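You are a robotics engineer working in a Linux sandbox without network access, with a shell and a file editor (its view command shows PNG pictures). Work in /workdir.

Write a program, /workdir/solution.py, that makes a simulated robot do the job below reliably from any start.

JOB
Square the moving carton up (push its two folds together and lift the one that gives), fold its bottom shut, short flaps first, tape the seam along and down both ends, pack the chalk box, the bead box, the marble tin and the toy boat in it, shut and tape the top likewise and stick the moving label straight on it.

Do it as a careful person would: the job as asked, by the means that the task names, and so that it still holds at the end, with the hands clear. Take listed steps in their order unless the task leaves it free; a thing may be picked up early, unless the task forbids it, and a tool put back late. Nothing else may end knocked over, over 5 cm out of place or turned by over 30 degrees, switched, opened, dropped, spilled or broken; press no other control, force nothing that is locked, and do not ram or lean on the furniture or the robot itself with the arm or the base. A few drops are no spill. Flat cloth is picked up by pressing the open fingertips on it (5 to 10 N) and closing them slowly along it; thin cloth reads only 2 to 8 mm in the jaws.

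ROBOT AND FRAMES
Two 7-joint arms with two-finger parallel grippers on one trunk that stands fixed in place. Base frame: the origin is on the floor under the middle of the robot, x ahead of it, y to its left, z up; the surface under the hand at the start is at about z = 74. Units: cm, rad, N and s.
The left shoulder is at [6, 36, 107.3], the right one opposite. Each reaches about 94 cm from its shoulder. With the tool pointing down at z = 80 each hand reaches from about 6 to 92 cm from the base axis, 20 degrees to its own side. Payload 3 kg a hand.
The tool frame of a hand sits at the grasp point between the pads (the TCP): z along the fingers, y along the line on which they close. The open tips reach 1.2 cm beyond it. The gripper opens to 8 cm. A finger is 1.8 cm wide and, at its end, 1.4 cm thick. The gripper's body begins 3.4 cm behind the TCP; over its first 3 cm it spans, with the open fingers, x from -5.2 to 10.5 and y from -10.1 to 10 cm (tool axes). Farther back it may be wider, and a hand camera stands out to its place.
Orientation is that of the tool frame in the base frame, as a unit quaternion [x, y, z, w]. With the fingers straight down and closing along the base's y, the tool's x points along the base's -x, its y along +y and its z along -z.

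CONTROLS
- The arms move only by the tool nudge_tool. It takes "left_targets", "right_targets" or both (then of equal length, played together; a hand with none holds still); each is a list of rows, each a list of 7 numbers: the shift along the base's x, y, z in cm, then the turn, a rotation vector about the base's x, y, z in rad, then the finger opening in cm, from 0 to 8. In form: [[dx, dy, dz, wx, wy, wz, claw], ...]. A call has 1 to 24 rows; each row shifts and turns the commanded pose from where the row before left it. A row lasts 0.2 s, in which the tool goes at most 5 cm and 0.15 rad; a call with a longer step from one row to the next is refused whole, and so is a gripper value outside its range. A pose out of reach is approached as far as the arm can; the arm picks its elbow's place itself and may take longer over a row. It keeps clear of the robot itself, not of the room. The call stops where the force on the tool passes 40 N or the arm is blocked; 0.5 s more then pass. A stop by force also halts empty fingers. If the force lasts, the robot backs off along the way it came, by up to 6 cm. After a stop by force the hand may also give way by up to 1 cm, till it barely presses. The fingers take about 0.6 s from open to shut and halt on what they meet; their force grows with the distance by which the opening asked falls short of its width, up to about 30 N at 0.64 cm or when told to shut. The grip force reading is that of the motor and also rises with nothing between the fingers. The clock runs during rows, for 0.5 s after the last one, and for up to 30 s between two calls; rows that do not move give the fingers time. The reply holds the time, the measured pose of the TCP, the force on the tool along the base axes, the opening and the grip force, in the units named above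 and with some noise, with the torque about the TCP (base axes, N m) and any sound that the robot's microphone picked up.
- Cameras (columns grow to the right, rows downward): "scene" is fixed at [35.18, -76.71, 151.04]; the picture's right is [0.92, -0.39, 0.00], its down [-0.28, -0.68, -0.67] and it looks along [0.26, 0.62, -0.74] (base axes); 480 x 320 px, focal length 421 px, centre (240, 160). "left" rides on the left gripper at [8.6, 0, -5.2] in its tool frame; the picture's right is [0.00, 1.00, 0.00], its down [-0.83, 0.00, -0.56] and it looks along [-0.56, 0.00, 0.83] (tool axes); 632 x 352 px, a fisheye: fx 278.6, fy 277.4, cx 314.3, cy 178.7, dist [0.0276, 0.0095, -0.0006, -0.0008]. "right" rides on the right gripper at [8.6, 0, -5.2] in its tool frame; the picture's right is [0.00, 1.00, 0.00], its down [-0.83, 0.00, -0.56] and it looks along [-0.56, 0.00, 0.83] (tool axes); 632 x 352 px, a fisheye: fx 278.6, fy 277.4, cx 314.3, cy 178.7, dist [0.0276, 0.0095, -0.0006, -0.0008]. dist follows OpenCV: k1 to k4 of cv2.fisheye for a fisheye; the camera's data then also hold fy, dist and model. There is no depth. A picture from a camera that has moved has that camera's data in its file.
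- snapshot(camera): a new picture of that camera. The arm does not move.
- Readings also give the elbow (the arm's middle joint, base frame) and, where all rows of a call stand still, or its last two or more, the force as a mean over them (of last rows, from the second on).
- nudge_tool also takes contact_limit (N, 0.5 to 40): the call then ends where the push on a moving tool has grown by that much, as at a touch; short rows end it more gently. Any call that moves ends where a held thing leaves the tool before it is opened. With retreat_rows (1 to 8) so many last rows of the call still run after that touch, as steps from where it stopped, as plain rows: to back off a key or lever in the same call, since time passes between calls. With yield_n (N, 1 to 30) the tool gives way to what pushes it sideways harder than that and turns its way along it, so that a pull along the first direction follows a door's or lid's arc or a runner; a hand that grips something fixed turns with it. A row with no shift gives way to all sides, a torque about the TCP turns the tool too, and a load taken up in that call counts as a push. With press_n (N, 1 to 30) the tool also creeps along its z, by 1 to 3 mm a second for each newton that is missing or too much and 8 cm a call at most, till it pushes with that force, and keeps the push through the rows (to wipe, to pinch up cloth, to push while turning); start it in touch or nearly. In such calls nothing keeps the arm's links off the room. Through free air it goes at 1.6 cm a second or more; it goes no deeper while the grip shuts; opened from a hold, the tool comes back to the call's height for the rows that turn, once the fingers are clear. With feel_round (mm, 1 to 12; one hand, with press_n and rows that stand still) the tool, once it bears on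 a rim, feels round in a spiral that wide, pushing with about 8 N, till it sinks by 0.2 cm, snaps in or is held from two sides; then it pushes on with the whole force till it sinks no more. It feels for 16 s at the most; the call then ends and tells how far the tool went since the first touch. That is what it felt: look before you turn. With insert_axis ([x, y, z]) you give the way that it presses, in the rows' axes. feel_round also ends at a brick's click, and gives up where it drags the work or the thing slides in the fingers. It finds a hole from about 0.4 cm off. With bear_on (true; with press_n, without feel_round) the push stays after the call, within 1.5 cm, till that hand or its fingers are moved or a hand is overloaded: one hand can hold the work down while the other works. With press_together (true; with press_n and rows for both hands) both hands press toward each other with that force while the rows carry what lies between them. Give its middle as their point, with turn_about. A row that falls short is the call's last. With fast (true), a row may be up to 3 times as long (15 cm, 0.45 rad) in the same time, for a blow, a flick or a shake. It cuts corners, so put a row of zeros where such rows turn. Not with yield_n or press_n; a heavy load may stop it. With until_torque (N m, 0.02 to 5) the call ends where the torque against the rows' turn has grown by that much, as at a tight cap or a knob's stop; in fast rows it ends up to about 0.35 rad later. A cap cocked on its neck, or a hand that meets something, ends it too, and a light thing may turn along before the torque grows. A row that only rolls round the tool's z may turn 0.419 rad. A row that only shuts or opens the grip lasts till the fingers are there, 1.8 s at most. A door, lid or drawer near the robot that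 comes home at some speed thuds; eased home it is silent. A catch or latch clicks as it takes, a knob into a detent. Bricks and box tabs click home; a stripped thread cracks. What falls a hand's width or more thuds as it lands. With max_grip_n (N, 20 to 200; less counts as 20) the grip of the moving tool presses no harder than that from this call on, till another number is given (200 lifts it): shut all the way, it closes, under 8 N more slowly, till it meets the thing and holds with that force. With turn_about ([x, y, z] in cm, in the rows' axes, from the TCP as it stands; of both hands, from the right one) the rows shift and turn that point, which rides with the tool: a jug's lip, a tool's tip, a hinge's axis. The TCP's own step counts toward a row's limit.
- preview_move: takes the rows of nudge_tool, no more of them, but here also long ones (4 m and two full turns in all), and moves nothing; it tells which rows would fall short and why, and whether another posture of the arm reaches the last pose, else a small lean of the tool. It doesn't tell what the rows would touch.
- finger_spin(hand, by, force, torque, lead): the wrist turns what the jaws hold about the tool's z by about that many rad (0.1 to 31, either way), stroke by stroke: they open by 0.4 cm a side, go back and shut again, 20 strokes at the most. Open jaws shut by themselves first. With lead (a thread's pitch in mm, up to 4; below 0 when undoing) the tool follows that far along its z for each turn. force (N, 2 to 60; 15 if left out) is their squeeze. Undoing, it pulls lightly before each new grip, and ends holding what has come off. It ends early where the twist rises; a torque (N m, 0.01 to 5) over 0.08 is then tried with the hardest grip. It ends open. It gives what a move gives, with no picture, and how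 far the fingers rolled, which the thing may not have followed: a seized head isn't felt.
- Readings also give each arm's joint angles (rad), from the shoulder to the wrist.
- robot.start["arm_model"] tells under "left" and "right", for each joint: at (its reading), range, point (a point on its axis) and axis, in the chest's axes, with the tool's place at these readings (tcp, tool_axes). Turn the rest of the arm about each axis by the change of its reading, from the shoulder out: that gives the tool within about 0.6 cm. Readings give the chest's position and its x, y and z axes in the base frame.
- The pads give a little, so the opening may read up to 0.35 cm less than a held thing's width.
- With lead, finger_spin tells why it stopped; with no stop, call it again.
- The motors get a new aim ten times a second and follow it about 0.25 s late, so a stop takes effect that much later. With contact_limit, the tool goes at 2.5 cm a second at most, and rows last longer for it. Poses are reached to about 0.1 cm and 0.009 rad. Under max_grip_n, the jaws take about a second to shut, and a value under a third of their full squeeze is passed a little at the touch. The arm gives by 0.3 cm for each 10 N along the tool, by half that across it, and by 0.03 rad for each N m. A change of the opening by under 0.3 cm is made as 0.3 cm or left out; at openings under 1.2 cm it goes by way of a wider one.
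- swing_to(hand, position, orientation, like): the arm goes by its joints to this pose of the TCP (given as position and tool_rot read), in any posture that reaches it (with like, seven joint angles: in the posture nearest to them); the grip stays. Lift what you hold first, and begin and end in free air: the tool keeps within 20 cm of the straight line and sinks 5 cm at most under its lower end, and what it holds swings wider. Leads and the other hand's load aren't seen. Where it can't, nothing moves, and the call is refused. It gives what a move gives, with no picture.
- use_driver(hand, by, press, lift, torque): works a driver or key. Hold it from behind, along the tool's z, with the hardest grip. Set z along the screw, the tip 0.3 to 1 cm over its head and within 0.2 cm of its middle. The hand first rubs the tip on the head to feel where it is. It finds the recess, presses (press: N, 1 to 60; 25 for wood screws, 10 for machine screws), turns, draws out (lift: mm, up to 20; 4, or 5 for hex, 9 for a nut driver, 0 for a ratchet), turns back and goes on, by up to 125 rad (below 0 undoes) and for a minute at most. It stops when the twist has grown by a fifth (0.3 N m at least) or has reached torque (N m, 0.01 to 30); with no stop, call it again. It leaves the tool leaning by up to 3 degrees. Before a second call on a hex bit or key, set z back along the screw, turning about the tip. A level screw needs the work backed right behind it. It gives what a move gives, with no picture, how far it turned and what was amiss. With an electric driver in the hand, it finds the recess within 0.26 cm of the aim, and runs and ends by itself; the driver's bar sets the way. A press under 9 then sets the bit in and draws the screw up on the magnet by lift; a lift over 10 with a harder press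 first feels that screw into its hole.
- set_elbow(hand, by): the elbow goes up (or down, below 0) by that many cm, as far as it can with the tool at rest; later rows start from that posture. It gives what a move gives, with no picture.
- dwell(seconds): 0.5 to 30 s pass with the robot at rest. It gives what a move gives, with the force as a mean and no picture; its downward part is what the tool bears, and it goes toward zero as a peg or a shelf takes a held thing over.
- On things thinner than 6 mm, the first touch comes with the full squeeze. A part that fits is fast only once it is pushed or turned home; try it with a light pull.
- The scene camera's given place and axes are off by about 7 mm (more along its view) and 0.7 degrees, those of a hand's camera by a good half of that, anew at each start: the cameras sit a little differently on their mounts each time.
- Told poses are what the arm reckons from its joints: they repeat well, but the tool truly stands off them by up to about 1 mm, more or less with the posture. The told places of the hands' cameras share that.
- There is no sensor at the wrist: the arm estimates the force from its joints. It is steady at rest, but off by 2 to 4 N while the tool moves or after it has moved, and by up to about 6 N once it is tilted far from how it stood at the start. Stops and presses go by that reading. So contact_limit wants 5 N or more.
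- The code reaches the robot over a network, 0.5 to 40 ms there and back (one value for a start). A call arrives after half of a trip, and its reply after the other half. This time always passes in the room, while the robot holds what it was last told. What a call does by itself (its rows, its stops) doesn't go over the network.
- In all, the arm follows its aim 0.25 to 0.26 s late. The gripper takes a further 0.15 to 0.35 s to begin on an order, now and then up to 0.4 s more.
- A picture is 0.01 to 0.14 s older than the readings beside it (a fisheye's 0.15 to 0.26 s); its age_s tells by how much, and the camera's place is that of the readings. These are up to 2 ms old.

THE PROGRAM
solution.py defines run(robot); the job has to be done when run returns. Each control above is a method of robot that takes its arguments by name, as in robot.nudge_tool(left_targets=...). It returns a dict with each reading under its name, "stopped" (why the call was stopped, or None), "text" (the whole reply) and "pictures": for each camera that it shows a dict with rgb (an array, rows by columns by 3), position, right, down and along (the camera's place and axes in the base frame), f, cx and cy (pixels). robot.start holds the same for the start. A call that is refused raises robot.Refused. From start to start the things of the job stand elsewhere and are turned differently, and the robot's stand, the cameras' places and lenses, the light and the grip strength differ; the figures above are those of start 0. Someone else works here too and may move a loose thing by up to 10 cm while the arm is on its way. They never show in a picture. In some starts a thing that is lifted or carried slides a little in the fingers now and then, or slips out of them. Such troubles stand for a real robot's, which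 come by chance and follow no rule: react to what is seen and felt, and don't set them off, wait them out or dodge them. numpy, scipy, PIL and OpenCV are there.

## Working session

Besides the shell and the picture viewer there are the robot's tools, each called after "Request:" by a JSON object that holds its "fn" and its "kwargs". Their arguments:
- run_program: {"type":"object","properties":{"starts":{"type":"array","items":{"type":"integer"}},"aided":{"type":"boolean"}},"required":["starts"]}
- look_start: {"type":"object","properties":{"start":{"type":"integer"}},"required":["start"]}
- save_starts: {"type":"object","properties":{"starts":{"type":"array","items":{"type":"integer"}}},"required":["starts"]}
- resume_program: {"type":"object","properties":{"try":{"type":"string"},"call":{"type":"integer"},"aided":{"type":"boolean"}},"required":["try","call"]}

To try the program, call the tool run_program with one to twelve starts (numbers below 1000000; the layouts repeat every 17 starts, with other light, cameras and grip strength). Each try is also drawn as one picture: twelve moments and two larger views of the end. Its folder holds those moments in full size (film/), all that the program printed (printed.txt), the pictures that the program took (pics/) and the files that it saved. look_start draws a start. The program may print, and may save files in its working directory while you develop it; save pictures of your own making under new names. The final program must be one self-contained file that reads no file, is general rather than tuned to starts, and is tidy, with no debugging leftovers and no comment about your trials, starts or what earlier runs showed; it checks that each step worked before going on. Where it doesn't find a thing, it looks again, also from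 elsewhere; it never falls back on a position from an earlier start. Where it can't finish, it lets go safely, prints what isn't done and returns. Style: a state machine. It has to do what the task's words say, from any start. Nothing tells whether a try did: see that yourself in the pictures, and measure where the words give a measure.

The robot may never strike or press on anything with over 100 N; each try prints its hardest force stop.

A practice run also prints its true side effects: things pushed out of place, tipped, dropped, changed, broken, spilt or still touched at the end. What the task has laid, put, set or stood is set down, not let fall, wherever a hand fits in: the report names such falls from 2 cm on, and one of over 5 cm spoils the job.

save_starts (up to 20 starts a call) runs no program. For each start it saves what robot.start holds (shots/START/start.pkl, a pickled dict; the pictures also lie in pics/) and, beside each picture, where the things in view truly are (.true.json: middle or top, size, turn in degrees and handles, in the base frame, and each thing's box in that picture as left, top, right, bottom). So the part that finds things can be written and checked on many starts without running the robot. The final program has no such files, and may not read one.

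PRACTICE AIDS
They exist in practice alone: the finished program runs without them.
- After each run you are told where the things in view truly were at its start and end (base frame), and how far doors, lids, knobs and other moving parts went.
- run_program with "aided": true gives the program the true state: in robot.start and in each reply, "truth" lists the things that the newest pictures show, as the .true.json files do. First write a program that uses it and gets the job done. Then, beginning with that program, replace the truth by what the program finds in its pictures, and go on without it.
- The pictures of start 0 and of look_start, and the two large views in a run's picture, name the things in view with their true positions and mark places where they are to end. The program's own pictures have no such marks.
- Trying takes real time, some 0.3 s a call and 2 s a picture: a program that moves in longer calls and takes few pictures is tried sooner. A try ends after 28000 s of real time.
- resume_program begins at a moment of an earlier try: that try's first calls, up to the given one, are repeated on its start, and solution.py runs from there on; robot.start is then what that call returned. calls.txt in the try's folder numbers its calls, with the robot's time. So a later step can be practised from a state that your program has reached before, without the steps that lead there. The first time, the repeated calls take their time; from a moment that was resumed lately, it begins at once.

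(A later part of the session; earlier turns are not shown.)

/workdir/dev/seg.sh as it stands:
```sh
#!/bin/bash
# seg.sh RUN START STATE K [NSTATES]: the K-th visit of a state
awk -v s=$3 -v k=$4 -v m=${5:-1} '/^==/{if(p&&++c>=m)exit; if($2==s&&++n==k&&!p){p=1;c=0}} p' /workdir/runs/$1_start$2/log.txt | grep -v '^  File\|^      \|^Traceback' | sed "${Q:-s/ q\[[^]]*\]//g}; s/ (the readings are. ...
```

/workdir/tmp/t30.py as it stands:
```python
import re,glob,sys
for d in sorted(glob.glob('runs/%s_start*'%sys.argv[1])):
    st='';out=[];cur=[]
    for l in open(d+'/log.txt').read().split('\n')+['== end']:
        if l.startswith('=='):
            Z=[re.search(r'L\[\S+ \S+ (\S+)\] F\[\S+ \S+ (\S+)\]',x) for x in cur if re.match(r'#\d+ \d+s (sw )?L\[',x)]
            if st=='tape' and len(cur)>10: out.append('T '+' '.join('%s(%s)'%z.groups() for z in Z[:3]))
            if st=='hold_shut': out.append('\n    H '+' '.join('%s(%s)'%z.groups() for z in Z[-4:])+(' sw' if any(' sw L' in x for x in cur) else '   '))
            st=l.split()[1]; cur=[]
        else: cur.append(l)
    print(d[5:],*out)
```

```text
truly, at the start (base frame, cm): moving carton middle [61.0, 2.5, 74.2], turned -90.0 degrees; chalk box middle [51.3, 43.5, 76.4], turned -89.0 degrees; moving carton inside top [56.5, 2.5, 81.8], turned -90.0 degrees; bead box middle [61.5, 23.2, 76.8], turned -89.0 degrees; marble tin middle [60.4, 33.3, 76.8], turned -176.0 degrees; toy boat middle [52.1, 27.9, 77.0], turned -90.0 degrees; moving label middle [71.2, -46.3, 82.6], turned -86.0 degrees; red tape gun middle [62.8, -30.6, 78.0], turned 4.0 degrees; moving carton back wall middle [61.0, -12.5, 75.1], turned to 178.0 degrees (shut 90.0, open 0.0); moving carton back bottom flap middle [52.1, -12.5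, 75.1], turned to 0.0 degrees (shut 90.0, open 0.0); small yellow play board middle [61.7, 34.7, 74.5], turned -176.0 degrees; moving carton back top flap middle [69.9, -12.5, 75.1], turned to 0.0 degrees (shut 90.0, open 0.0); small brown play board middle [63.6, -39.1, 74.5], turned -86.0 degrees; moving carton left bottom flap middle [52.5, 6.0, 74.8], turned to 0.0 degrees (shut 90.0, open 0.0); moving carton front bottom flap middle [52.1, 2.5, 74.2], turned to 0.0 degrees (shut 90.0, open 0.0); moving carton left wall middle [61.0, 6.0, 74.8], turned to 2.0 degrees (shut 90.0, open 0.0)
truly, at the end (base frame, cm): moving carton middle [64.8, -2.1, 79.2], turned -56.0 degrees; moving label middle [56.1, -8.8, 84.6], turned 34.0 degrees; moving carton right top flap middle [62.6, -12.8, 84.0], turned to 89.9 degrees (shut 90.0, open 0.0); moving carton left top flap middle [54.7, -0.3, 84.0], turned to 89.9 degrees (shut 90.0, open 0.0); moving carton back top flap middle [55.6, -9.0, 84.4], turned to 90.1 degrees (shut 90.0, open 0.0); moving carton front top flap middle [61.7, -4.2, 84.3], turned to 90.2 degrees (shut 90.0, open 0.0); moving carton right wall middle [64.8, -15.9, 79.3], turned to 87.5 degrees (shut 90.0, open 0.0); moving carton left wall middle [52.4, 2.7, 79.3], turned to 87.5 degrees (shut 90.0, open 0.0); moving carton back wall middle [52.4, -11.1, 79.4], turned to 92.5 degrees (shut 90.0, open 0.0); red tape gun middle [63.1, -30.4, 78.0], turned 5.0 degrees; small brown play board middle [63.9, -39.1, 74.5], turned -85.0 degrees; label feeder middle [74.2, -46.0, 78.8], turned -85.0 degrees; moving carton leaflet middle [94.4, 2.3, 87.3], turned -81.0 degrees
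truly, parts that move: moving carton back wall turns from 90 (shut) to 0 (open) degrees: 178 at the start, 76 to 178 on the way, 92.5 at the end; moving carton back bottom flap turns from 90 (shut) to 0 (open) degrees: 0 at the start, -27.1 to 89.3 on the way, 89.3 at the end; moving carton back top flap turns from 90 (shut) to 0 (open) degrees: 0 at the start, -129.4 to 90.3 on the way, 90.1 at the end; moving carton left bottom flap turns from 90 (shut) to 0 (open) degrees: 0 at the start, -1 to 95.6 on the way, 89.7 at the end; moving carton front bottom flap turns from 90 (shut) to 0 (open) degrees: 0 at the start, -28.7 to 89.3 on the way, 89.3 at the end; moving carton left wall turns from 90 (shut) to 0 (open) degrees: 2 at the start, 2 to 104 on the way, 87.5 at the end; moving carton front top flap turns from 90 (shut) to 0 (open) degrees: 0 at the start, -124.2 to 90.3 on the way, 90.2 at the end; moving carton left top flap turns from 90 (shut) to 0 (open) degrees: 0 at the start, -125.4 to 101.8 on the way, 89.9 at the end

start 322: the program ran to its end; ended at 468 s after 349 calls; force stops 1, the hardest at 40 N; side effects: none; picture: runs/078_start322/film.png
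truly, at the start (base frame, cm): moving carton middle [56.5, 13.8, 74.2], turned -81.0 degrees; chalk box middle [52.4, 35.2, 76.4], turned -3.0 degrees; moving carton inside top [52.1, 13.2, 81.8], turned -81.0 degrees; bead box middle [73.3, 44.0, 76.8], turned -3.0 degrees; marble tin middle [63.1, 43.6, 76.8], turned -90.0 degrees; toy boat middle [68.0, 35.0, 77.0], turned -4.0 degrees; moving label middle [69.0, -36.6, 82.6], turned -90.0 degrees; moving carton back bottom flap middle [50.1, -2.3, 75.1], turned to 0.0 degrees (shut 90.0, open 0.0); moving carton back wall middle [58.9, -1.0, 75.1], turned to 178.0 degrees (shut 90.0, open 0.0); red tape gun middle [61.8, -20.3, 78.0], turned 0.0 degrees; moving carton front bottom flap middle [47.8, 12.5, 74.2], turned to 0.0 degrees (shut 90.0, open 0.0); moving carton back top flap middle [67.6, 0.4, 75.1], turned to 0.0 degrees (shut 90.0, open 0.0); moving carton left bottom flap middle [47.6, 16.0, 74.8], turned to 0.0 degrees (shut 90.0, open 0.0); small brown play board middle [62.0, -28.8, 74.5], turned -90.0 degrees; moving carton left wall middle [56.0, 17.3, 74.8], turned to 2.0 degrees (shut 90.0, open 0.0); moving carton front top flap middle [65.3, 15.2, 74.2], turned to 0.0 degrees (shut 90.0, open 0.0)
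truly, at the end (base frame, cm): moving carton middle [66.3, 11.8, 79.2], turned -27.0 degrees; chalk box middle [52.4, 35.2, 76.4], turned -3.0 degrees; moving carton inside top [62.8, 4.9, 74.8], turned -27.0 degrees; bead box middle [73.3, 44.0, 76.8], turned -3.0 degrees; marble tin middle [63.1, 43.6, 76.8], turned -90.0 degrees; toy boat middle [68.0, 35.0, 77.0], turned -4.0 degrees; moving label middle [69.0, -36.6, 82.6], turned -90.0 degrees; moving carton left top flap middle [53.1, 9.9, 87.7], turned to -0.7 degrees (shut 90.0, open 0.0); moving carton front top flap middle [66.3, 11.7, 88.1], turned to 0.7 degrees (shut 90.0, open 0.0); moving carton back top flap middle [59.9, -2.1, 88.2], turned to 1.1 degrees (shut 90.0, open 0.0); moving carton left wall middle [53.1, 9.9, 79.3], turned to 87.4 degrees (shut 90.0, open 0.0); moving carton right top flap middle [73.0, -0.3, 87.7], turned to 0.7 degrees (shut 90.0, open 0.0); moving carton back wall middle [59.8, -2.2, 79.3], turned to 92.6 degrees (shut 90.0, open 0.0); moving carton left bottom flap middle [56.6, 8.3, 74.6], turned to 89.7 degrees (shut 90.0, open 0.0); moving carton front bottom flap middle [64.5, 8.4, 74.2], turned to 89.9 degrees (shut 90.0, open 0.0); moving carton back bottom flap middle [61.6, 1.2, 74.2], turned to 89.9 degrees (shut 90.0, open 0.0)
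truly, parts that move: moving carton back bottom flap turns from 90 (shut) to 0 (open) degrees: 0 at the start, -28.2 to 90.3 on the way, 89.9 at the end; moving carton back wall turns from 90 (shut) to 0 (open) degrees: 178 at the start, 74.4 to 178 on the way, 92.6 at the end; moving carton front bottom flap turns from 90 (shut) to 0 (open) degrees: 0 at the start, -28.1 to 90.3 on the way, 89.9 at the end; moving carton back top flap turns from 90 (shut) to 0 (open) degrees: 0 at the start, -0.1 to 3.8 on the way, 1.1 at the end; moving carton left bottom flap turns from 90 (shut) to 0 (open) degrees: 0 at the start, 0 to 96.7 on the way, 89.7 at the end; moving carton left wall turns from 90 (shut) to 0 (open) degrees: 2 at the start, 2 to 105.6 on the way, 87.4 at the end; moving carton front top flap turns from 90 (shut) to 0 (open) degrees: 0 at the start, -0.2 to 2.7 on the way, 0.7 at the end; moving carton left top flap turns from 90 (shut) to 0 (open) degrees: 0 at the start, -0.9 to 1.8 on the way, -0.7 at the end
In turn_over: a move ended early (stopped in row 22 (left hand): the force on the tool passed its limit at 40 N (the readings are from after the stop); the commanded pose is now the measured one)
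No tape is seen on the carton's left end and right end
No tape is seen on the carton's left end and right end
In hold_shut: a place is out of the right arm's reach
In check_open: a place is out of the right arm's reach
In check_open: a place is out of the right arm's reach
In check_open: a place is out of the right arm's reach
In check_open: a place is out of the right arm's reach
In check_open: a place is out of the right arm's reach
Not done: packing the chalk box, packing the bead box, packing the marble tin, packing the toy boat, shutting and taping the top, sticking the label on

start 323: the program ran to its end; ended at 714 s after 546 calls; force stops 0; side effects: none; picture: runs/078_start323/film.png
truly, at the start (base frame, cm): moving carton middle [61.4, -2.2, 74.2], turned -95.0 degrees; chalk box middle [51.7, 17.0, 76.4], turned -4.0 degrees; moving carton inside top [56.9, -1.8, 81.8], turned -95.0 degrees; bead box middle [72.8, 25.5, 76.8], turned -4.0 degrees; marble tin middle [62.6, 25.2, 76.8], turned -91.0 degrees; toy boat middle [67.3, 16.6, 77.0], turned -5.0 degrees; moving label middle [68.9, -52.4, 82.6], turned -91.0 degrees; moving carton back bottom flap middle [51.1, -16.3, 75.1], turned to 0.0 degrees (shut 90.0, open 0.0); moving carton right bottom flap middle [51.2, -19.8, 74.4], turned to -0.0 degrees (shut 90.0, open 0.0); moving carton back wall middle [60.0, -17.1, 75.1], turned to 178.0 degrees (shut 90.0, open 0.0); moving carton right wall middle [59.6, -20.7, 74.4], turned to 2.0 degrees (shut 90.0, open 0.0); small yellow play board middle [61.4, 26.6, 74.5], turned -91.0 degrees; moving carton front bottom flap middle [52.5, -1.4, 74.2], turned to 0.0 degrees (shut 90.0, open 0.0); moving carton back top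 flap middle [68.8, -18.0, 75.1], turned to 0.0 degrees (shut 90.0, open 0.0); red tape gun middle [62.2, -35.9, 78.0], turned -1.0 degrees; moving carton left bottom flap middle [53.3, 2.1, 74.8], turned to 0.0 degrees (shut 90.0, open 0.0)
truly, at the end (base frame, cm): moving carton middle [64.5, -7.4, 79.2], turned -61.0 degrees; moving label middle [55.1, -13.2, 84.5], turned 30.0 degrees; moving carton right top flap middle [61.4, -17.9, 83.9], turned to 89.9 degrees (shut 90.0, open 0.0); moving carton left top flap middle [54.4, -4.9, 83.9], turned to 89.9 degrees (shut 90.0, open 0.0); moving carton back top flap middle [54.7, -13.5, 84.3], turned to 90.1 degrees (shut 90.0, open 0.0); moving carton front top flap middle [61.2, -9.3, 84.3], turned to 90.2 degrees (shut 90.0, open 0.0); moving carton left wall middle [52.5, -1.6, 79.2], turned to 87.8 degrees (shut 90.0, open 0.0); moving carton right wall middle [63.4, -21.2, 79.2], turned to 87.8 degrees (shut 90.0, open 0.0); moving carton back wall middle [51.4, -15.4, 79.2], turned to 92.2 degrees (shut 90.0, open 0.0); red tape gun middle [62.3, -35.8, 78.0], turned -1.0 degrees; small brown play board middle [62.6, -44.5, 74.5], turned -91.0 degrees; moving carton leaflet middle [97.1, -12.1, 87.3], turned -85.0 degrees; label feeder middle [71.9, -52.4, 78.8], turned -91.0 degrees
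truly, parts that move: moving carton back bottom flap turns from 90 (shut) to 0 (open) degrees: 0 at the start, -27.5 to 90.3 on the way, 90 at the end; moving carton right bottom flap turns from 90 (shut) to 0 (open) degrees: -0 at the start, -1.4 to 96.6 on the way, 89.7 at the end; moving carton back wall turns from 90 (shut) to 0 (open) degrees: 178 at the start, 73.8 to 178 on the way, 92.2 at the end; moving carton right wall turns from 90 (shut) to 0 (open) degrees: 2 at the start, 2 to 106.2 on the way, 87.8 at the end; moving carton front bottom flap turns from 90 (shut) to 0 (open) degrees: 0 at the start, -28 to 90.3 on the way, 90 at the end; moving carton back top flap turns from 90 (shut) to 0 (open) degrees: 0 at the start, -125.5 to 90.3 on the way, 90.1 at the end; moving carton left bottom flap turns from 90 (shut) to 0 (open) degrees: 0 at the start, -0.9 to 96.9 on the way, 89.7 at the end; moving carton left wall turns from 90 (shut) to 0 (open) degrees: 2 at the start, 2 to 106.2 on the way, 87.8 at the end

start 324: the program ran to its end; ended at 709 s after 537 calls; force stops 0; side effects: none; picture: runs/078_start324/film.png
truly, at the start (base frame, cm): moving carton middle [67.8, -7.1, 74.2], turned -84.0 degrees; chalk box middle [78.0, 14.8, 76.4], turned 77.0 degrees; moving carton inside top [63.4, -7.5, 81.8], turned -84.0 degrees; bead box middle [72.9, 36.9, 76.8], turned 77.0 degrees; marble tin middle [71.6, 26.8, 76.8], turned -10.0 degrees; toy boat middle [80.9, 30.1, 77.0], turned 76.0 degrees; moving label middle [80.7, -58.0, 82.6], turned -90.0 degrees; moving carton back bottom flap middle [60.5, -22.9, 75.1], turned to 0.0 degrees (shut 90.0, open 0.0); moving carton back wall middle [69.4, -22.0,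 75.1], turned to 178.0 degrees (shut 90.0, open 0.0); moving carton front bottom flap middle [59.0, -8.0, 74.2], turned to 0.0 degrees (shut 90.0, open 0.0); moving carton back top flap middle [78.2, -21.1, 75.1], turned to 0.0 degrees (shut 90.0, open 0.0); moving carton left bottom flap middle [59.0, -4.5, 74.8], turned to 0.0 degrees (shut 90.0, open 0.0); red tape gun middle [73.6, -41.6, 78.0], turned 0.0 degrees; small yellow play board middle [70.0, 25.7, 74.5], turned -10.0 degrees; moving carton left wall middle [67.5, -3.6, 74.8], turned to 2.0 degrees (shut 90.0, open 0.0); moving carton front top flap middle [76.7, -6.2, 74.2], turned to 0.0 degrees (shut 90.0, open 0.0)
truly, at the end (base frame, cm): moving carton middle [70.8, -7.7, 79.2], turned -64.0 degrees; moving label middle [61.0, -12.8, 84.5], turned 26.0 degrees; moving carton left top flap middle [60.9, -4.6, 83.9], turned to 89.7 degrees (shut 90.0, open 0.0); moving carton right top flap middle [67.1, -18.0, 83.9], turned to 89.7 degrees (shut 90.0, open 0.0); moving carton front top flap middle [67.4, -9.3, 84.3], turned to 90.0 degrees (shut 90.0, open 0.0); moving carton back top flap middle [60.7, -13.2, 84.3], turned to 89.9 degrees (shut 90.0, open 0.0); moving carton left wall middle [59.1, -1.2, 79.2], turned to 87.7 degrees (shut 90.0, open 0.0); moving carton right wall middle [68.9, -21.4, 79.2], turned to 87.7 degrees (shut 90.0, open 0.0); moving carton back wall middle [57.2, -14.9, 79.2], turned to 92.3 degrees (shut 90.0, open 0.0); red tape gun middle [73.2, -41.7, 78.0], turned 1.0 degrees; small brown play board middle [73.7, -50.1, 74.5], turned -90.0 degrees; small yellow play board middle [70.1, 25.9, 74.5], turned -9.0 degrees
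truly, parts that move: moving carton back bottom flap turns from 90 (shut) to 0 (open) degrees: 0 at the start, -26.7 to 90.3 on the way, 90 at the end; moving carton back wall turns from 90 (shut) to 0 (open) degrees: 178 at the start, 83.4 to 178 on the way, 92.3 at the end; moving carton front bottom flap turns from 90 (shut) to 0 (open) degrees: 0 at the start, -28.7 to 90.3 on the way, 90 at the end; moving carton back top flap turns from 90 (shut) to 0 (open) degrees: 0 at the start, -126.3 to 90.1 on the way, 89.9 at the end; moving carton left bottom flap turns from 90 (shut) to 0 (open) degrees: 0 at the start, -0.7 to 96.5 on the way, 89.7 at the end; moving carton left wall turns from 90 (shut) to 0 (open) degrees: 2 at the start, 2 to 96.7 on the way, 87.7 at the end; moving carton front top flap turns from 90 (shut) to 0 (open) degrees: 0 at the start, -121.9 to 90.1 on the way, 90 at the end; moving carton left top flap turns from 90 (shut) to 0 (open) degrees: 0 at the start, -122.8 to 91.2 on the way, 89.7 at the end

start 325: the program ran to its end; ended at 760 s after 561 calls; force stops 0; side effects: none; picture: runs/078_start325/film.png
truly, at the start (base frame, cm): moving carton middle [48.2, 5.6, 74.2], turned -72.0 degrees; chalk box middle [42.5, 29.0, 76.4], turned -4.0 degrees; moving carton inside top [43.9, 4.2, 81.8], turned -72.0 degrees; bead box middle [63.6, 37.4, 76.8], turned -4.0 degrees; marble tin middle [53.4, 37.1, 76.8], turned -91.0 degrees; toy boat middle [58.1, 28.5, 77.0], turned -5.0 degrees; moving label middle [63.1, -44.9, 82.6], turned -87.0 degrees; moving carton back wall middle [52.8, -8.7, 75.1], turned to 178.0 degrees (shut 90.0, open 0.0); moving carton back bottom flap middle [44.4, -11.4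, 75.1], turned to 0.0 degrees (shut 90.0, open 0.0); small yellow play board middle [52.1, 38.6, 74.5], turned -91.0 degrees; moving carton right bottom flap middle [45.8, -14.6, 74.4], turned to -0.0 degrees (shut 90.0, open 0.0); moving carton back top flap middle [61.3, -5.9, 75.1], turned to 0.0 degrees (shut 90.0, open 0.0); moving carton front bottom flap middle [39.7, 2.8, 74.2], turned to 0.0 degrees (shut 90.0, open 0.0); moving carton left wall middle [47.1, 8.9, 74.8], turned to 2.0 degrees (shut 90.0, open 0.0); moving carton left bottom flap middle [39.0, 6.3, 74.8], turned to 0.0 degrees (shut 90.0, open 0.0); moving carton front top flap middle [56.6, 8.3, 74.2], turned to 0.0 degrees (shut 90.0, open 0.0)
truly, at the end (base frame, cm): moving carton middle [64.8, -0.1, 79.2], turned -53.0 degrees; moving label middle [56.2, -7.3, 84.5], turned 37.0 degrees; moving carton right top flap middle [63.2, -11.0, 83.9], turned to 89.7 degrees (shut 90.0, open 0.0); moving carton left top flap middle [54.5, 0.9, 83.9], turned to 89.7 degrees (shut 90.0, open 0.0); moving carton back top flap middle [56.0, -7.6, 84.3], turned to 89.7 degrees (shut 90.0, open 0.0); moving carton front top flap middle [61.7, -2.5, 84.3], turned to 89.9 degrees (shut 90.0, open 0.0); moving carton right wall middle [65.6, -14.0, 79.2], turned to 87.4 degrees (shut 90.0, open 0.0); moving carton left wall middle [52.1, 3.8, 79.2], turned to 87.4 degrees (shut 90.0, open 0.0); moving carton back wall middle [52.9, -9.9, 79.2], turned to 92.6 degrees (shut 90.0, open 0.0); red tape gun middle [54.5, -28.7, 78.0], turned 4.0 degrees; moving carton leaflet middle [92.0, 5.7, 87.3], turned -98.0 degrees; small brown play board middle [55.7, -37.5, 74.5], turned -87.0 degrees; label feeder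 middle [65.8, -44.8, 78.8], turned -86.0 degrees
truly, parts that move: moving carton back wall turns from 90 (shut) to 0 (open) degrees: 178 at the start, 76.7 to 178 on the way, 92.6 at the end; moving carton back bottom flap turns from 90 (shut) to 0 (open) degrees: 0 at the start, -27.2 to 90.3 on the way, 90 at the end; moving carton right bottom flap turns from 90 (shut) to 0 (open) degrees: -0 at the start, -1.5 to 96.5 on the way, 89.7 at the end; moving carton back top flap turns from 90 (shut) to 0 (open) degrees: 0 at the start, -127.2 to 89.9 on the way, 89.7 at the end; moving carton front bottom flap turns from 90 (shut) to 0 (open) degrees: 0 at the start, -28.2 to 90.3 on the way, 90 at the end; moving carton left wall turns from 90 (shut) to 0 (open) degrees: 2 at the start, 2 to 103.3 on the way, 87.4 at the end; moving carton left bottom flap turns from 90 (shut) to 0 (open) degrees: 0 at the start, -1.5 to 96.2 on the way, 89.7 at the end; moving carton front top flap turns from 90 (shut) to 0 (open) degrees: 0 at the start, -122.6 to 90 on the way, 89.9 at the end
In take_gun: a move ended early (stopped in row 10 (right hand): the force on the tool changed by as much as was asked; the commanded pose now lies on the row's line, as far along as the tool got)

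start 326: the program ran to its end; ended at 725 s after 553 calls; force stops 0; side effects: none; picture: runs/078_start326/film.png
truly, at the start (base frame, cm): moving carton middle [65.5, 13.1, 74.2], turned -96.0 degrees; chalk box middle [52.5, 32.3, 76.4], turned -3.0 degrees; moving carton inside top [61.1, 13.5, 81.8], turned -96.0 degrees; bead box middle [73.5, 41.0, 76.8], turned -3.0 degrees; marble tin middle [63.3, 40.6, 76.8], turned -90.0 degrees; toy boat middle [68.1, 32.0, 77.0], turned -4.0 degrees; moving label middle [70.0, -37.1, 82.6], turned -92.0 degrees; red tape gun middle [63.5, -20.5, 78.0], turned -2.0 degrees; moving carton back wall middle [64.1, -1.8, 75.1], turned to 178.0 degrees (shut 90.0, open 0.0); moving carton back bottom flap middle [55.2, -1.0, 75.1], turned to 0.0 degrees (shut 90.0, open 0.0); moving carton back top flap middle [72.9, -2.7, 75.1], turned to 0.0 degrees (shut 90.0, open 0.0); small brown play board middle [63.3, -29.0, 74.5], turned -92.0 degrees; small yellow play board middle [62.0, 42.0, 74.5], turned -90.0 degrees; label feeder middle [72.6, -37.2, 78.8], turned -92.0 degrees; moving carton front bottom flap middle [56.7, 14.0, 74.2], turned to 0.0 degrees (shut 90.0, open 0.0); moving carton left bottom flap middle [57.4, 17.4, 74.8], turned to 0.0 degrees (shut 90.0, open 0.0)
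truly, at the end (base frame, cm): moving carton middle [64.0, 8.4, 79.2], turned -48.0 degrees; moving label middle [56.1, 0.7, 84.5], turned 42.0 degrees; moving carton left top flap middle [53.6, 8.7, 83.9], turned to 89.9 degrees (shut 90.0, open 0.0); moving carton right top flap middle [63.3, -2.5, 83.9], turned to 89.9 degrees (shut 90.0, open 0.0); moving carton front top flap middle [61.1, 5.9, 84.3], turned to 90.2 degrees (shut 90.0, open 0.0); moving carton back top flap middle [55.8, 0.3, 84.3], turned to 90.1 degrees (shut 90.0, open 0.0); moving carton right wall middle [65.9, -5.3, 79.2], turned to 87.5 degrees (shut 90.0, open 0.0); moving carton left wall middle [51.0, 11.4, 79.2], turned to 87.5 degrees (shut 90.0, open 0.0); moving carton back wall middle [52.9, -2.3, 79.2], turned to 92.5 degrees (shut 90.0, open 0.0); red tape gun middle [63.3, -20.4, 78.0], turned -2.0 degrees; small brown play board middle [63.5, -29.1, 74.5], turned -92.0 degrees; moving carton leaflet middle [93.7, 16.1, 87.3], turned -89.0 degrees; label feeder middle [72.9, -37.2, 78.8], turned -92.0 degrees
truly, parts that move: moving carton back wall turns from 90 (shut) to 0 (open) degrees: 178 at the start, 77.9 to 178 on the way, 92.5 at the end; moving carton back bottom flap turns from 90 (shut) to 0 (open) degrees: 0 at the start, -27.1 to 90 on the way, 90 at the end; moving carton back top flap turns from 90 (shut) to 0 (open) degrees: 0 at the start, -125.7 to 90.3 on the way, 90.1 at the end; moving carton front bottom flap turns from 90 (shut) to 0 (open) degrees: 0 at the start, -28.9 to 90 on the way, 90 at the end; moving carton left bottom flap turns from 90 (shut) to 0 (open) degrees: 0 at the start, -1.4 to 97.4 on the way, 89.7 at the end; moving carton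 left wall turns from 90 (shut) to 0 (open) degrees: 2 at the start, 2 to 102.1 on the way, 87.5 at the end; moving carton front top flap turns from 90 (shut) to 0 (open) degrees: 0 at the start, -124.9 to 90.3 on the way, 90.2 at the end; moving carton left top flap turns from 90 (shut) to 0 (open) degrees: 0 at the start, -123.6 to 93.2 on the way, 89.9 at the end
```

```bash
cd /workdir; W=260 bash dev/seg.sh 078 322 turn_over 1 2 | head -60; python3 tmp/t30.py 078
```

```text
== turn_over 199 268s
#201 270s L[49.7 20.0 109.2] F[-0.9 0.8 0.0] o8.0 R[66.2 -13.3 109.3] F[2.5 -0.6 1.1] o8.0 
#202 272s sw L[47.7 19.1 102.6] F[-2.4 5.2 -0.9] o8.0 
#203 273s L[47.6 19.0 102.6] F[-2.3 4.3 -1.1] o8.0 
#206 274s R[68.8 -12.5 102.7] F[0.9 1.0 0.4] o8.0 
#207 276s L[47.8 14.4 101.7] F[-2.6 3.7 -1.0] o8.0 R[68.8 -7.8 101.7] F[0.1 0.3 -0.4] o8.0 
#208 277s L[47.4 14.7 88.7] F[-3.2 4.7 0.1] o8.0 R[69.1 -8.2 88.7] F[0.3 0.2 0.3] o8.0 
   confirm carton [58.3 3.3 133.5 88.4 86.1 91.3 89.4 90.7]
   fit [58.2 3.3 131.2 83.8 86.1 91.4 86.5 90.7] 0.66
   A bbf=90 bw=92 fbf=90 lbf=90 lw=88 rbf=90 rw=88 ([52.5, -1.8, 86.6], -46.0, 90) [58.0, 3.5, 91.1]
#211 279s L[49.0 13.1 85.7] F[-3.7 4.0 -1.3] o8.0 R[67.5 -6.6 85.7] F[0.5 0.0 -1.2] o8.0 
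#212 281s L[49.4 12.4 85.8] F[-12.5 10.9 -2.1] o8.0 R[67.3 -6.2 85.8] F[9.6 -5.9 -0.1] o8.0 
#213 282s L[49.5 12.4 85.7] F[-14.1 12.5 -1.5] o8.0 R[67.3 -6.2 85.8] F[11.7 -7.7 0.4] o8.0 
#214 288s L[64.7 16.4 95.5] F[-1.7 16.0 2.0] o8.0 R[64.6 -9.5 95.4] F[1.3 -10.6 -4.2] o8.0 
#215 294s L[63.6 16.4 95.7] F[-3.6 15.6 -1.0] o8.0 R[63.5 -9.3 95.6] F[3.3 -8.7 -4.4] o8.0 
#216 299s L[49.7 13.1 84.9] F[-2.9 3.9 -0.1] o8.0 R[66.6 -6.3 85.0] F[1.4 -0.1 -0.1] o8.0 stopped in row 22 (left hand): the force on the tool passed its limit at 40 N
!! In turn_over: a move ended early (stopped in row 22 (left hand): the force on the tool passed its limit at 40 N
#217 302s L[47.2 15.7 104.7] F[-2.9 3.4 -1.4] o8.0 R[68.9 -8.8 104.7] F[0.1 0.6 0.1] o8.0 
== check_seam 217 302s
#218 304s L[47.2 19.3 105.5] F[-3.3 4.0 -0.8] o8.0 R[69.0 -12.5 105.5] F[0.9 -0.7 1.8] o8.0 
#219 306s sw L[50.9 18.7 102.2] F[-0.1 0.5 0.1] o8.0 
#220 308s sw L[50.0 19.9 109.3] F[-1.2 1.1 -0.5] o8.0 
#221 309s L[50.1 19.9 109.3] F[-1.3 1.3 -0.6] o8.0 
#223 312s sw R[67.9 -13.5 107.1] F[0.6 -0.2 -0.5] o8.0 
#224 315s sw R[66.6 -13.5 109.3] F[2.6 0.2 -2.3] o8.0 
#225 315s R[66.6 -13.4 109.3] F[2.9 0.1 -2.3] o8.0 
#227 316s L[50.0 11.9 107.7] F[-1.4 1.1 -0.1] o8.0 R[66.5 -5.5 107.6] F[1.1 -0.2 0.5] o8.0 
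   fit [57.8 3.0 129.5 91.9 88.9 93.0 88.5 91.1] 0.84
   fit [57.8 3.0 129.5 91.9 89.3 91.6 88.5 90.5] 0.84
   A bw=92 lw=88 rbf=90 rw=88 ([63.4, 8.2, 79.2], -50.0, 90) [57.5, 3.3, 74.8]
!! No tape is seen on the carton's left end and right end
078_start315 
    H 106.5(-1.2) 101.0(0.4) 94.6(2.8) 93.5(11.2)    T 96.5(2.0) 94.4(0.9) 93.3(14.3) 
    H 99.3(-0.4) 93.8(0.7) 87.4(3.7) 86.2(7.4)    T 89.2(2.4) 87.2(3.6) 86.0(9.6)
078_start316 
    H 106.5(0.0) 100.9(-2.1) 94.6(3.3) 93.4(8.0)    T 96.5(-2.3) 94.4(-0.1) 93.3(11.5) 
    H 99.1(-1.9) 93.6(-0.5) 87.2(2.5) 86.0(8.6)    T 89.0(-1.1) 87.1(-0.9) 85.9(10.7)
078_start317 
    H 106.5(0.4) 100.9(2.3) 94.6(2.8) 93.4(9.2)    T 96.4(-0.7) 94.5(-2.1) 93.3(11.3) 
    H 99.2(1.7) 93.7(1.0) 87.3(2.7) 86.1(10.9)    T 89.2(0.0) 87.2(0.6) 85.9(9.0) 
    H 93.7(1.9) 87.2(1.7) 85.9(5.5) 85.9(10.2)    T 89.2(0.6) 87.2(1.3) 86.0(10.1)
078_start318 
    H 106.5(-0.7) 101.0(1.2) 94.6(2.8) 93.5(10.0)    T 96.5(-0.7) 94.5(1.1) 93.3(11.8) 
    H 99.1(-1.1) 93.6(0.9) 87.2(2.6) 86.0(9.7)    T 89.1(0.3) 87.1(1.6) 86.0(13.4)
078_start319 
    H 106.5(-1.5) 101.0(-0.7) 94.6(3.9) 93.5(11.3)    T 96.5(-0.8) 94.5(-0.1) 93.3(10.5) 
    H 99.2(-0.1) 93.7(0.2) 87.3(4.7) 86.1(7.6)    T 89.2(-1.0) 87.2(0.8) 86.0(10.5)
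078_start320 
    H 106.5(1.3) 101.0(1.4) 94.6(4.1) 93.5(8.8)    T 96.5(0.0) 94.5(0.6) 93.3(11.7) 
    H 99.2(1.8) 93.6(2.0) 87.2(3.4) 86.0(8.9)    T 89.1(1.7) 87.1(1.2) 86.0(12.7)
078_start321 
    H 106.5(-1.3) 100.9(-0.9) 94.6(0.8) 93.5(7.5)    T 96.5(-0.7) 94.5(-1.5) 93.4(9.7) 
    H 99.1(-1.9) 93.7(0.1) 87.3(1.5) 86.1(7.3)    T 89.2(-2.0) 87.1(-0.6) 86.0(7.6)
078_start322 
    H 106.4(-0.2) 101.0(0.4) 94.5(2.3) 93.4(10.3)    T 96.4(0.7) 94.5(0.7) 93.3(11.8) 
    H 94.6(0.0) 93.1(-0.4) 92.9(0.2) 92.6(-0.5)    T 96.6(-0.8) 94.5(-0.5) 92.9(1.3) 
    H 93.1(-0.3) 92.8(-0.3) 92.5(-0.3) 95.6(-1.4) sw
078_start323 
    H 106.5(0.4) 101.0(-0.9) 94.6(1.9) 93.5(8.6)    T 96.5(-0.6) 94.5(-2.3) 93.4(6.4) 
    H 99.2(-1.0) 93.6(-1.0) 87.3(3.2) 86.0(6.5)    T 89.2(-2.4) 87.1(-1.6) 85.9(8.5)
078_start324 
    H 106.5(-0.3) 101.0(0.1) 94.6(3.1) 93.5(9.2)    T 96.5(0.8) 94.5(1.3) 93.4(12.2) 
    H 99.2(-0.2) 93.7(-1.1) 87.4(2.6) 86.1(5.8)    T 89.2(1.6) 87.2(1.1) 86.0(9.7)
078_start325 
    H 106.5(0.7) 101.0(1.0) 94.5(4.1) 93.4(10.1)    T 96.5(0.1) 94.5(1.3) 93.3(11.3) 
    H 99.2(0.6) 93.6(0.4) 87.3(4.5) 86.1(9.1)    T 89.6(1.3) 87.5(0.7) 85.9(1.6)
078_start326 
    H 106.5(0.2) 101.0(1.5) 94.7(3.5) 93.4(11.0)    T 96.5(0.7) 94.5(0.4) 93.4(13.0) 
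    H 99.0(-0.9) 93.6(0.4) 87.2(2.5) 86.0(8.8)    T 89.1(0.9) 87.2(-0.8) 86.0(12.0)
```

```bash
cd /workdir && cat tmp/t26.py; cat src/b_kin.py
```

```text
import re,glob,numpy as np
np.set_printoptions(precision=2,suppress=True,linewidth=200)
rows=[]
for d in sorted(glob.glob('runs/069_*')+glob.glob('runs/07[067]_start*')):
    L=open(d+'/log.txt').read().split('\n'); st=''; Q=[]; conf=None; short=0
    for l in L+['== end']:
        if l.startswith('=='):
            if st=='turn_over' and conf is not None and len(Q)>conf+3:
                q=np.array(Q[conf:-1]); lo=np.array([-2.86,-1.73,-2.86,.1,-2.86,-.58,-3.65]); hi=np.array([2.86,1.73,2.86,3.04,2.86,3.12,2.08])
                m=np.minimum(q-lo,hi-q); rows.append((q[0][4],d[5:],int(d.split('start')[1])%17,q[0],'mid',q[-3],'end',q[-1],'%.2f j%d'%(m.min(),m.min(0).argmin()+1),short))
            st=l.split()[1]; Q=[]; conf=None; short=0
        m=re.search(r'L\[[^]]*\] F\[[^]]*\] o\S+ q\[([^]]*)\]',l)
        if m: Q.append(np.array(m.group(1).split(),float))
        if 'confirm' in l: conf=len(Q)
        if 'short' in l: short+=1
for r in sorted(rows,key=lambda r:r[0]): print(*r[1:4],*r[4:6],*r[8:])
# ---------------------------------------------------------------- arm kinematics (the left arm mirrors the right)

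JOINT_LOW = vec(-2.86, -1.73, -2.86, 0.1, -2.86, -0.58, -3.65)
JOINT_HIGH = vec(2.86, 1.73, 2.86, 3.04, 2.86, 3.12, 2.08)
SHOULDER = vec(6, -36, 107.3)
UPPER_ARM, FOREARM, WRIST = vec(8.25, 0, 31.6), vec(-8.25, 0, 38.4), vec(-8.8, 0, 20.7)
MIRROR = {LEFT: vec(1, -1, 1), RIGHT: vec(1, 1, 1)}
HAND_POINTS = np.array([[0, 0, 1.2], [0, 10, -3.4], [0, -10, -3.4], [11, 0, -5], [0, 0, -14]])


def mirrored(hand, pose):
    m = MIRROR[hand]
    return pose[0] * m, pose[1] * np.outer(m, m)


def about_z(q):
    c, s, o = np.cos(q), np.sin(q), np.zeros_like(q)
    return np.moveaxis(np.array([[c, -s, o], [s, c, o], [o, o, o + 1]]), (0, 1), (-2, -1))


def about_y(q):
    c, s, o = np.cos(q), np.sin(q), np.zeros_like(q)
    return np.moveaxis(np.array([[c, o, s], [o, o + 1, o], [-s, o, c]]), (0, 1), (-2, -1))


def forward(q):
    """Tool position and orientation, elbow, wrist and link orientations of the right arm."""
    links = [about_z(q[..., 0])]
    for i, about in enumerate((about_y, about_z, about_y, about_z, about_y, about_z), 1):
        links.append(links[-1] @ about(q[..., i]))
    elbow = SHOULDER + links[2] @ UPPER_ARM
    wrist = elbow + links[3] @ FOREARM
    return wrist + links[5] @ WRIST, links[6], elbow, wrist, links


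def postures(hand, pose, samples=160):
    """The postures that reach a pose with the second joint positive, over the range of the last joint."""
    p, axes = mirrored(hand, pose)
    q7 = np.linspace(JOINT_LOW[6], JOINT_HIGH[6], samples)
    link6 = axes @ about_z(-q7)
    wrist = p - SHOULDER - link6 @ WRIST
    upper, fore = np.linalg.norm(UPPER_ARM), np.linalg.norm(FOREARM)
    found = []
    with np.errstate(invalid="ignore", divide="ignore"):
        q4 = 0.467 + np.arccos(((wrist ** 2).sum(1) - upper ** 2 - fore ** 2) / (2 * upper * fore))
        in4, in6 = about_y(-q4) @ UPPER_ARM + FOREARM, np.einsum("nji,nj->ni", link6, wrist)
        roll = np.arcsin(-in6[:, 1] / in4[:, 0])
        for q5 in (roll, (2 * np.pi - roll) % (2 * np.pi) - np.pi):
            q6 = np.arctan2(in4[:, 0] * np.cos(q5), in4[:, 2]) - np.arctan2(in6[:, 0], in6[:, 2])
            q6 = (q6 + 2) % (2 * np.pi) - 2
            m = link6 @ about_y(-q6) @ about_z(-q5) @ about_y(-q4)
            found.append(np.stack([np.arctan2(m[:, 1, 2], m[:, 0, 2]), np.arccos(m[:, 2, 2]),
                                   np.arctan2(m[:, 2, 1], -m[:, 2, 0]), q4, q5, q6, q7], 1))
        q = np.concatenate(found)
        return q[((q > JOINT_LOW) & (q < JOINT_HIGH)).all(1)]


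def ease(q):
    """How far a posture is from the joints' ends, the table, the other arm's base and an upright upper arm."""
    _, _, elbow, wrist, _ = forward(q)
    other_base = np.linalg.norm(wrist[..., :2] - vec(6, 36), axis=-1)
    return np.minimum.reduce([np.minimum(q - JOINT_LOW, JOINT_HIGH - q).min(-1), (elbow[..., 2] - 96) / 30,
                              (wrist[..., 2] - 83) / 20, (other_base - 18) / 20, (-14 - elbow[..., 1]) / 30,
                              q[..., 1] - 0.1])


def follow(hand, q, poses):
    """The least ease on the way, and the last posture, of arms that follow poses with the least joint motion."""
    worst = ease(q)
    for pose in dense(poses, 3, 0.12):
        p, axes = mirrored(hand, pose)
        for last in (False, False, True):
            tcp, now, elbow, wrist, links = forward(q)
            error = np.c_[(p - tcp) / 30, Rotation.from_matrix(axes @ now.transpose(0, 2, 1)).as_rotvec()]
            if last:
                worst = np.minimum(worst, ease(q) - 20 * np.linalg.norm(error, axis=1))
                break
            axis = np.stack([link[..., 1 if i % 2 else 2] for i, link in enumerate(links)], 1)
            origin = np.stack([elbow * 0 + SHOULDER] * 3 + [elbow, wrist, wrist, tcp], 1)
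            jt = np.concatenate([np.cross(axis, tcp[:, None] - origin) / 30, axis], 2)
            q = q + (jt @ np.linalg.solve(jt.transpose(0, 2, 1) @ jt + 1e-4 * np.eye(6), error[..., None]))[..., 0]
    return worst, q


def best_ease(hand, poses):
    choices = postures(hand, poses[0], 60)
    return follow(hand, choices, poses)[0].max() if len(choices) else -np.inf


def body_points(hand, q, load=None):
    tcp, axes, elbow, wrist, _ = forward(q)
    points = (HAND_POINTS if load is None else np.r_[HAND_POINTS, load]) * MIRROR[hand]
    points = tcp[..., None, :] + np.einsum("...ij,nj->...ni", axes, points)
    return np.concatenate([points, np.stack([elbow, (elbow + wrist) / 2, wrist], -2)], -2) * MIRROR[hand]


def stops(first, last):
    """Postures on the straight way between two, so close that the tool neither swings wide nor sags between them."""
    tcp = forward(np.linspace(first, last, 11))[0]
    wide = np.linalg.norm(tcp - np.linspace(tcp[0], tcp[-1], 11), axis=1).max()
    if wide < 14 and tcp[:, 2].min() > min(tcp[0, 2], tcp[-1, 2]) - 3 and np.abs(last - first).max() < 2.5:
        return [last]
    return stops(first, (first + last) / 2) + stops((first + last) / 2, last)


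def joint_path(hand, poses, link=0.3):
    """One posture for each of closely spaced poses, where the elbow and wrist may shift freely on the way."""
    found = [postures(hand, pose, 240) for pose in poses]
    if not all(len(q) for q in found):
        return None
    stage = np.concatenate([np.full(len(q), i) for i, q in enumerate(found)])
    q = np.concatenate(found)
    room = ease(q)
    pairs = cKDTree(np.c_[q, stage * link * 0.6]).query_pairs(link * 1.2, output_type="ndarray")
    pairs = pairs[(np.abs(np.diff(stage[pairs], axis=1))[:, 0] <= 1) & (room[pairs].min(1) > 0.03)]
    cost = (np.linalg.norm(q[pairs[:, 0]] - q[pairs[:, 1]], axis=1) + 0.02) * (1 + (0.3 / room[pairs].min(1)) ** 2)
    total, before, _ = dijkstra(coo_matrix((cost, pairs.T), (len(q),) * 2), False, np.flatnonzero(stage == 0),
                                return_predecessors=True, min_only=True)
    ends = np.flatnonzero(stage == len(poses) - 1)
    node = ends[np.argmin(total[ends])]
    if not np.isfinite(total[node]):
        return None
    path = {}
    while node >= 0:
        path[stage[node]] = q[node]
        node = before[node]
    return [path[i] for i in range(len(poses))]
```

```bash
cd /workdir && grep -A22 "== turn_over" runs/078_start322/log.txt | grep "^#" | sed 's/ R\[.*o8.0 q/ Rq/' | cut -c1-330; python3 - <<'E'
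s=open('/workdir/tmp/t26.py').read().replace("glob.glob('runs/069_*')+glob.glob('runs/07[067]_start*')","glob.glob('runs/078_start*')")
exec(s)
E
W=200 bash dev/seg.sh 078 325 hold_shut 2 3 | grep -v "fit\|gun c\|T red"| head -40
```

```text
#201 270s L[49.7 20.0 109.2] F[-0.9 0.8 0.0] o8.0 q[-1.64 0.69 2.12 2.37 -0.62 1.10 0.01] Rq[-0.68 0.98 1.55 1.52 -0.84 1.57 -1.49] 
#202 272s sw L[47.7 19.1 102.6] F[-2.4 5.2 -0.9] o8.0 q[-1.74 0.81 1.77 2.73 -1.49 0.17 0.50] 
#203 273s L[47.6 19.0 102.6] F[-2.3 4.3 -1.1] o8.0 q[-1.74 0.81 1.77 2.73 -1.50 0.17 0.50] 
#206 274s Rq[-0.55 1.33 1.50 1.18 -0.52 1.68 -1.65] 
#207 276s L[47.8 14.4 101.7] F[-2.6 3.7 -1.0] o8.0 q[-1.54 0.70 1.71 2.64 -1.74 0.13 0.87] Rq[-0.45 1.36 1.50 1.13 -0.55 1.65 -1.61] 
#208 277s L[47.4 14.7 88.7] F[-3.2 4.7 0.1] o8.0 q[-1.26 1.07 1.29 2.57 -2.41 0.38 1.17] Rq[-0.45 1.46 1.34 1.18 -0.57 1.49 -1.74] 
#211 279s L[49.0 13.1 85.7] F[-3.7 4.0 -1.3] o8.0 q[-1.15 1.16 1.22 2.49 -2.46 0.42 1.17] Rq[-0.46 1.48 1.31 1.26 -0.59 1.41 -1.73] 
#212 281s L[49.4 12.4 85.8] F[-12.5 10.9 -2.1] o8.0 q[-1.12 1.16 1.21 2.47 -2.44 0.42 1.15] Rq[-0.47 1.48 1.31 1.29 -0.59 1.38 -1.71] 
#213 282s L[49.5 12.4 85.7] F[-14.1 12.5 -1.5] o8.0 q[-1.12 1.16 1.21 2.47 -2.44 0.41 1.15] Rq[-0.48 1.48 1.31 1.29 -0.59 1.38 -1.71] 
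#214 288s L[64.7 16.4 95.5] F[-1.7 16.0 2.0] o8.0 q[-0.96 1.44 1.36 1.72 -0.09 1.18 -0.73] Rq[-0.85 1.46 1.38 1.73 -0.13 1.05 -0.67] 
#215 294s L[63.6 16.4 95.7] F[-3.6 15.6 -1.0] o8.0 q[-1.11 1.12 1.45 2.31 0.81 0.00 0.12] Rq[-0.93 1.21 1.47 2.24 0.87 -0.15 0.06] 
#216 299s L[49.7 13.1 84.9] F[-2.9 3.9 -0.1] o8.0 q[-0.28 0.34 0.73 2.39 2.63 0.24 0.04] Rq[-0.15 1.00 0.61 1.36 0.20 1.26 1.05] stopped in row 22 (left hand): the force on the tool passed its limit at 40 N (the readings are from after the stop); the commanded pose is now the measured one
#217 302s L[47.2 15.7 104.7] F[-2.9 3.4 -1.4] o8.0 q[-0.30 -0.56 0.78 2.70 1.56 0.57 1.55] Rq[-0.17 0.82 0.64 1.13 0.26 1.62 1.18] 
#218 304s L[47.2 19.3 105.5] F[-3.3 4.0 -0.8] o8.0 q[-0.33 -0.61 0.69 2.74 1.50 0.66 1.53] Rq[-0.24 0.80 0.67 1.16 0.24 1.65 1.15] 
#219 306s sw L[50.9 18.7 102.2] F[-0.1 0.5 0.1] o8.0 q[-1.09 -0.07 1.37 2.19 0.30 1.22 0.72] 
#220 308s sw L[50.0 19.9 109.3] F[-1.2 1.1 -0.5] o8.0 q[-1.58 0.73 2.08 2.35 -0.67 1.14 0.04] 
#221 309s L[50.1 19.9 109.3] F[-1.3 1.3 -0.6] o8.0 q[-1.58 0.73 2.08 2.35 -0.66 1.14 0.04] 
078_start326 3 [-1.17  1.15  1.22  2.51 -2.48  0.44  1.19] mid [-1.13  1.13  1.44  2.32  0.78  0.01  0.14] 0.27 j2 0
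078_start322 16 [-1.15  1.16  1.22  2.49 -2.46  0.42  1.17] mid [-0.96  1.44  1.36  1.72 -0.09  1.18 -0.73] 0.23 j5 0
078_start316 10 [-1.09  1.29  1.23  2.47 -2.42  0.54  1.06] mid [-1.    1.19  1.46  2.27  0.83 -0.09  0.1 ] 0.22 j5 0
078_start319 13 [-0.92  1.18  1.22  2.38 -2.42  0.48  1.2 ] mid [-0.91  1.23  1.46  2.23  0.84 -0.17  0.09] 0.27 j5 0
078_start325 2 [-0.89  1.11  1.18  2.35 -2.42  0.39  1.22] mid [-0.91  1.24  1.48  2.23  0.91 -0.17  0.02] 0.24 j5 0
078_start323 0 [-0.69  1.09  1.16  2.25 -2.41  0.4   1.3 ] mid [-0.7   1.39  1.53  2.08  0.98 -0.35 -0.11] 0.23 j6 0
078_start320 14 [-0.72  1.1   1.16  2.26 -2.4   0.39  1.27] mid [-0.73  1.35  1.51  2.12  0.93 -0.32 -0.03] 0.26 j6 0
078_start321 15 [-0.87  1.19  1.2   2.34 -2.4   0.45  1.16] mid [-0.85  1.28  1.49  2.19  0.9  -0.23  0.02] 0.26 j2 0
078_start315 9 [-0.72  1.11  1.16  2.25 -2.39  0.37  1.24] mid [-0.72  1.38  1.53  2.1   1.   -0.33 -0.12] 0.25 j6 0
078_start317 11 [-0.73  1.13  1.15  2.23 -2.33  0.34  1.13] mid [-0.71  1.26  1.49  2.09  1.04 -0.3  -0.01] 0.26 j2 0
078_start318 12 [-0.83  1.25  1.21  2.31 -2.33  0.48  1.05] mid [-0.78  1.34  1.51  2.15  0.92 -0.29 -0.03] 0.26 j2 0
078_start324 1 [-0.65  1.07  1.04  2.08 -2.17  0.17  0.97] mid [-0.61  1.19  1.36  1.92  0.94 -0.1   0.07] 0.13 j6 0
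== hold_shut 413 551s
#415 554s L[54.7 3.3 99.2] F[-0.5 1.0 0.6] o8.0 
#416 555s L[54.7 3.2 93.6] F[-0.8 0.0 0.4] o8.0 
#417 557s L[53.5 2.5 87.3] F[0.6 0.7 4.5] o8.0 
#418 558s L[53.3 2.3 86.1] F[-1.6 -1.6 9.1] o8.0 
#419 560s R[61.9 -16.2 98.0] F[-1.2 -0.3 -1.6] o0.0 
#421 563s R[64.5 -13.9 107.6] F[-0.5 -0.1 0.1] o8.0 
   A bbf=90 btf=86 bw=92 fbf=90 ftf=85 lbf=90 ltf=90 lw=88 rtf=90 ([64.7, 0.0, 79.2], -53.0, 90) [58.6, -4.7, 74.8]
== take_gun 422 563s
#424 566s R[50.1 -30.9 102.0] F[-1.5 -1.0 -0.4] o7.0 
#427 567s R[49.9 -30.8 102.0] F[-1.2 -2.0 -0.7] o7.0 
#428 568s R[45.7 -30.9 86.0] F[-2.7 -2.8 0.1] o7.0 
#430 574s R[44.6 -31.1 81.3] F[0.9 1.3 0.8] o7.0 
#431 576s R[42.9 -31.1 78.0] F[0.8 -0.1 -0.2] o7.0 stopped in row 10 (right hand): the force on the tool changed by as much as was asked
!! In take_gun: a move ended early (stopped in row 10 (right hand): the force on the tool changed by as much as was asked
#432 580s R[45.1 -31.0 104.7] F[1.1 0.6 -1.4] o7.0 
== take_gun 432 580s
#433 583s sw R[49.9 -32.1 102.4] F[-1.8 -0.6 0.2] o7.0 
#434 586s sw R[50.1 -30.9 102.0] F[-1.7 -1.3 0.3] o7.0 
#435 586s R[50.1 -30.9 102.0] F[-1.3 -2.5 0.0] o7.0 
#437 587s R[50.1 -30.9 102.0] F[-1.4 -2.4 -0.1] o7.0 
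#440 588s R[49.7 -30.8 102.0] F[-1.4 -1.7 0.3] o7.0 
#441 590s R[45.6 -30.9 86.0] F[-0.6 -1.3 -0.4] o7.0 
#443 591s R[47.5 -30.8 82.4] F[-2.2 -1.9 -0.1] o7.0 
#444 594s R[49.8 -30.6 78.0] F[-3.0 -1.0 3.7] o7.0 
   confirm tape gun [49.8 -30.7 3.8]
   A btf=81 bw=92 fbf=90 ftf=80 lbf=90 ltf=89 lw=88 ([64.7, 0.0, 79.2], -53.0, 90) [58.6, -4.7, 74.8]
#446 596s R[49.9 -30.7 78.0] F[-1.8 -0.7 2.8] o2.2 
#447 597s R[49.8 -30.7 81.9] F[-2.1 -2.1 -5.8] o2.2 
#448 598s sw R[49.8 -30.7 91.0] F[-2.6 -1.9 -5.7] o2.2 
#449 599s sw R[49.8 -30.7 102.0] F[-1.6 -1.4 -5.7] o2.2 
   gun err centre [0.2 0.0 0.0] handle [0.1 0.1 -0.0]
```

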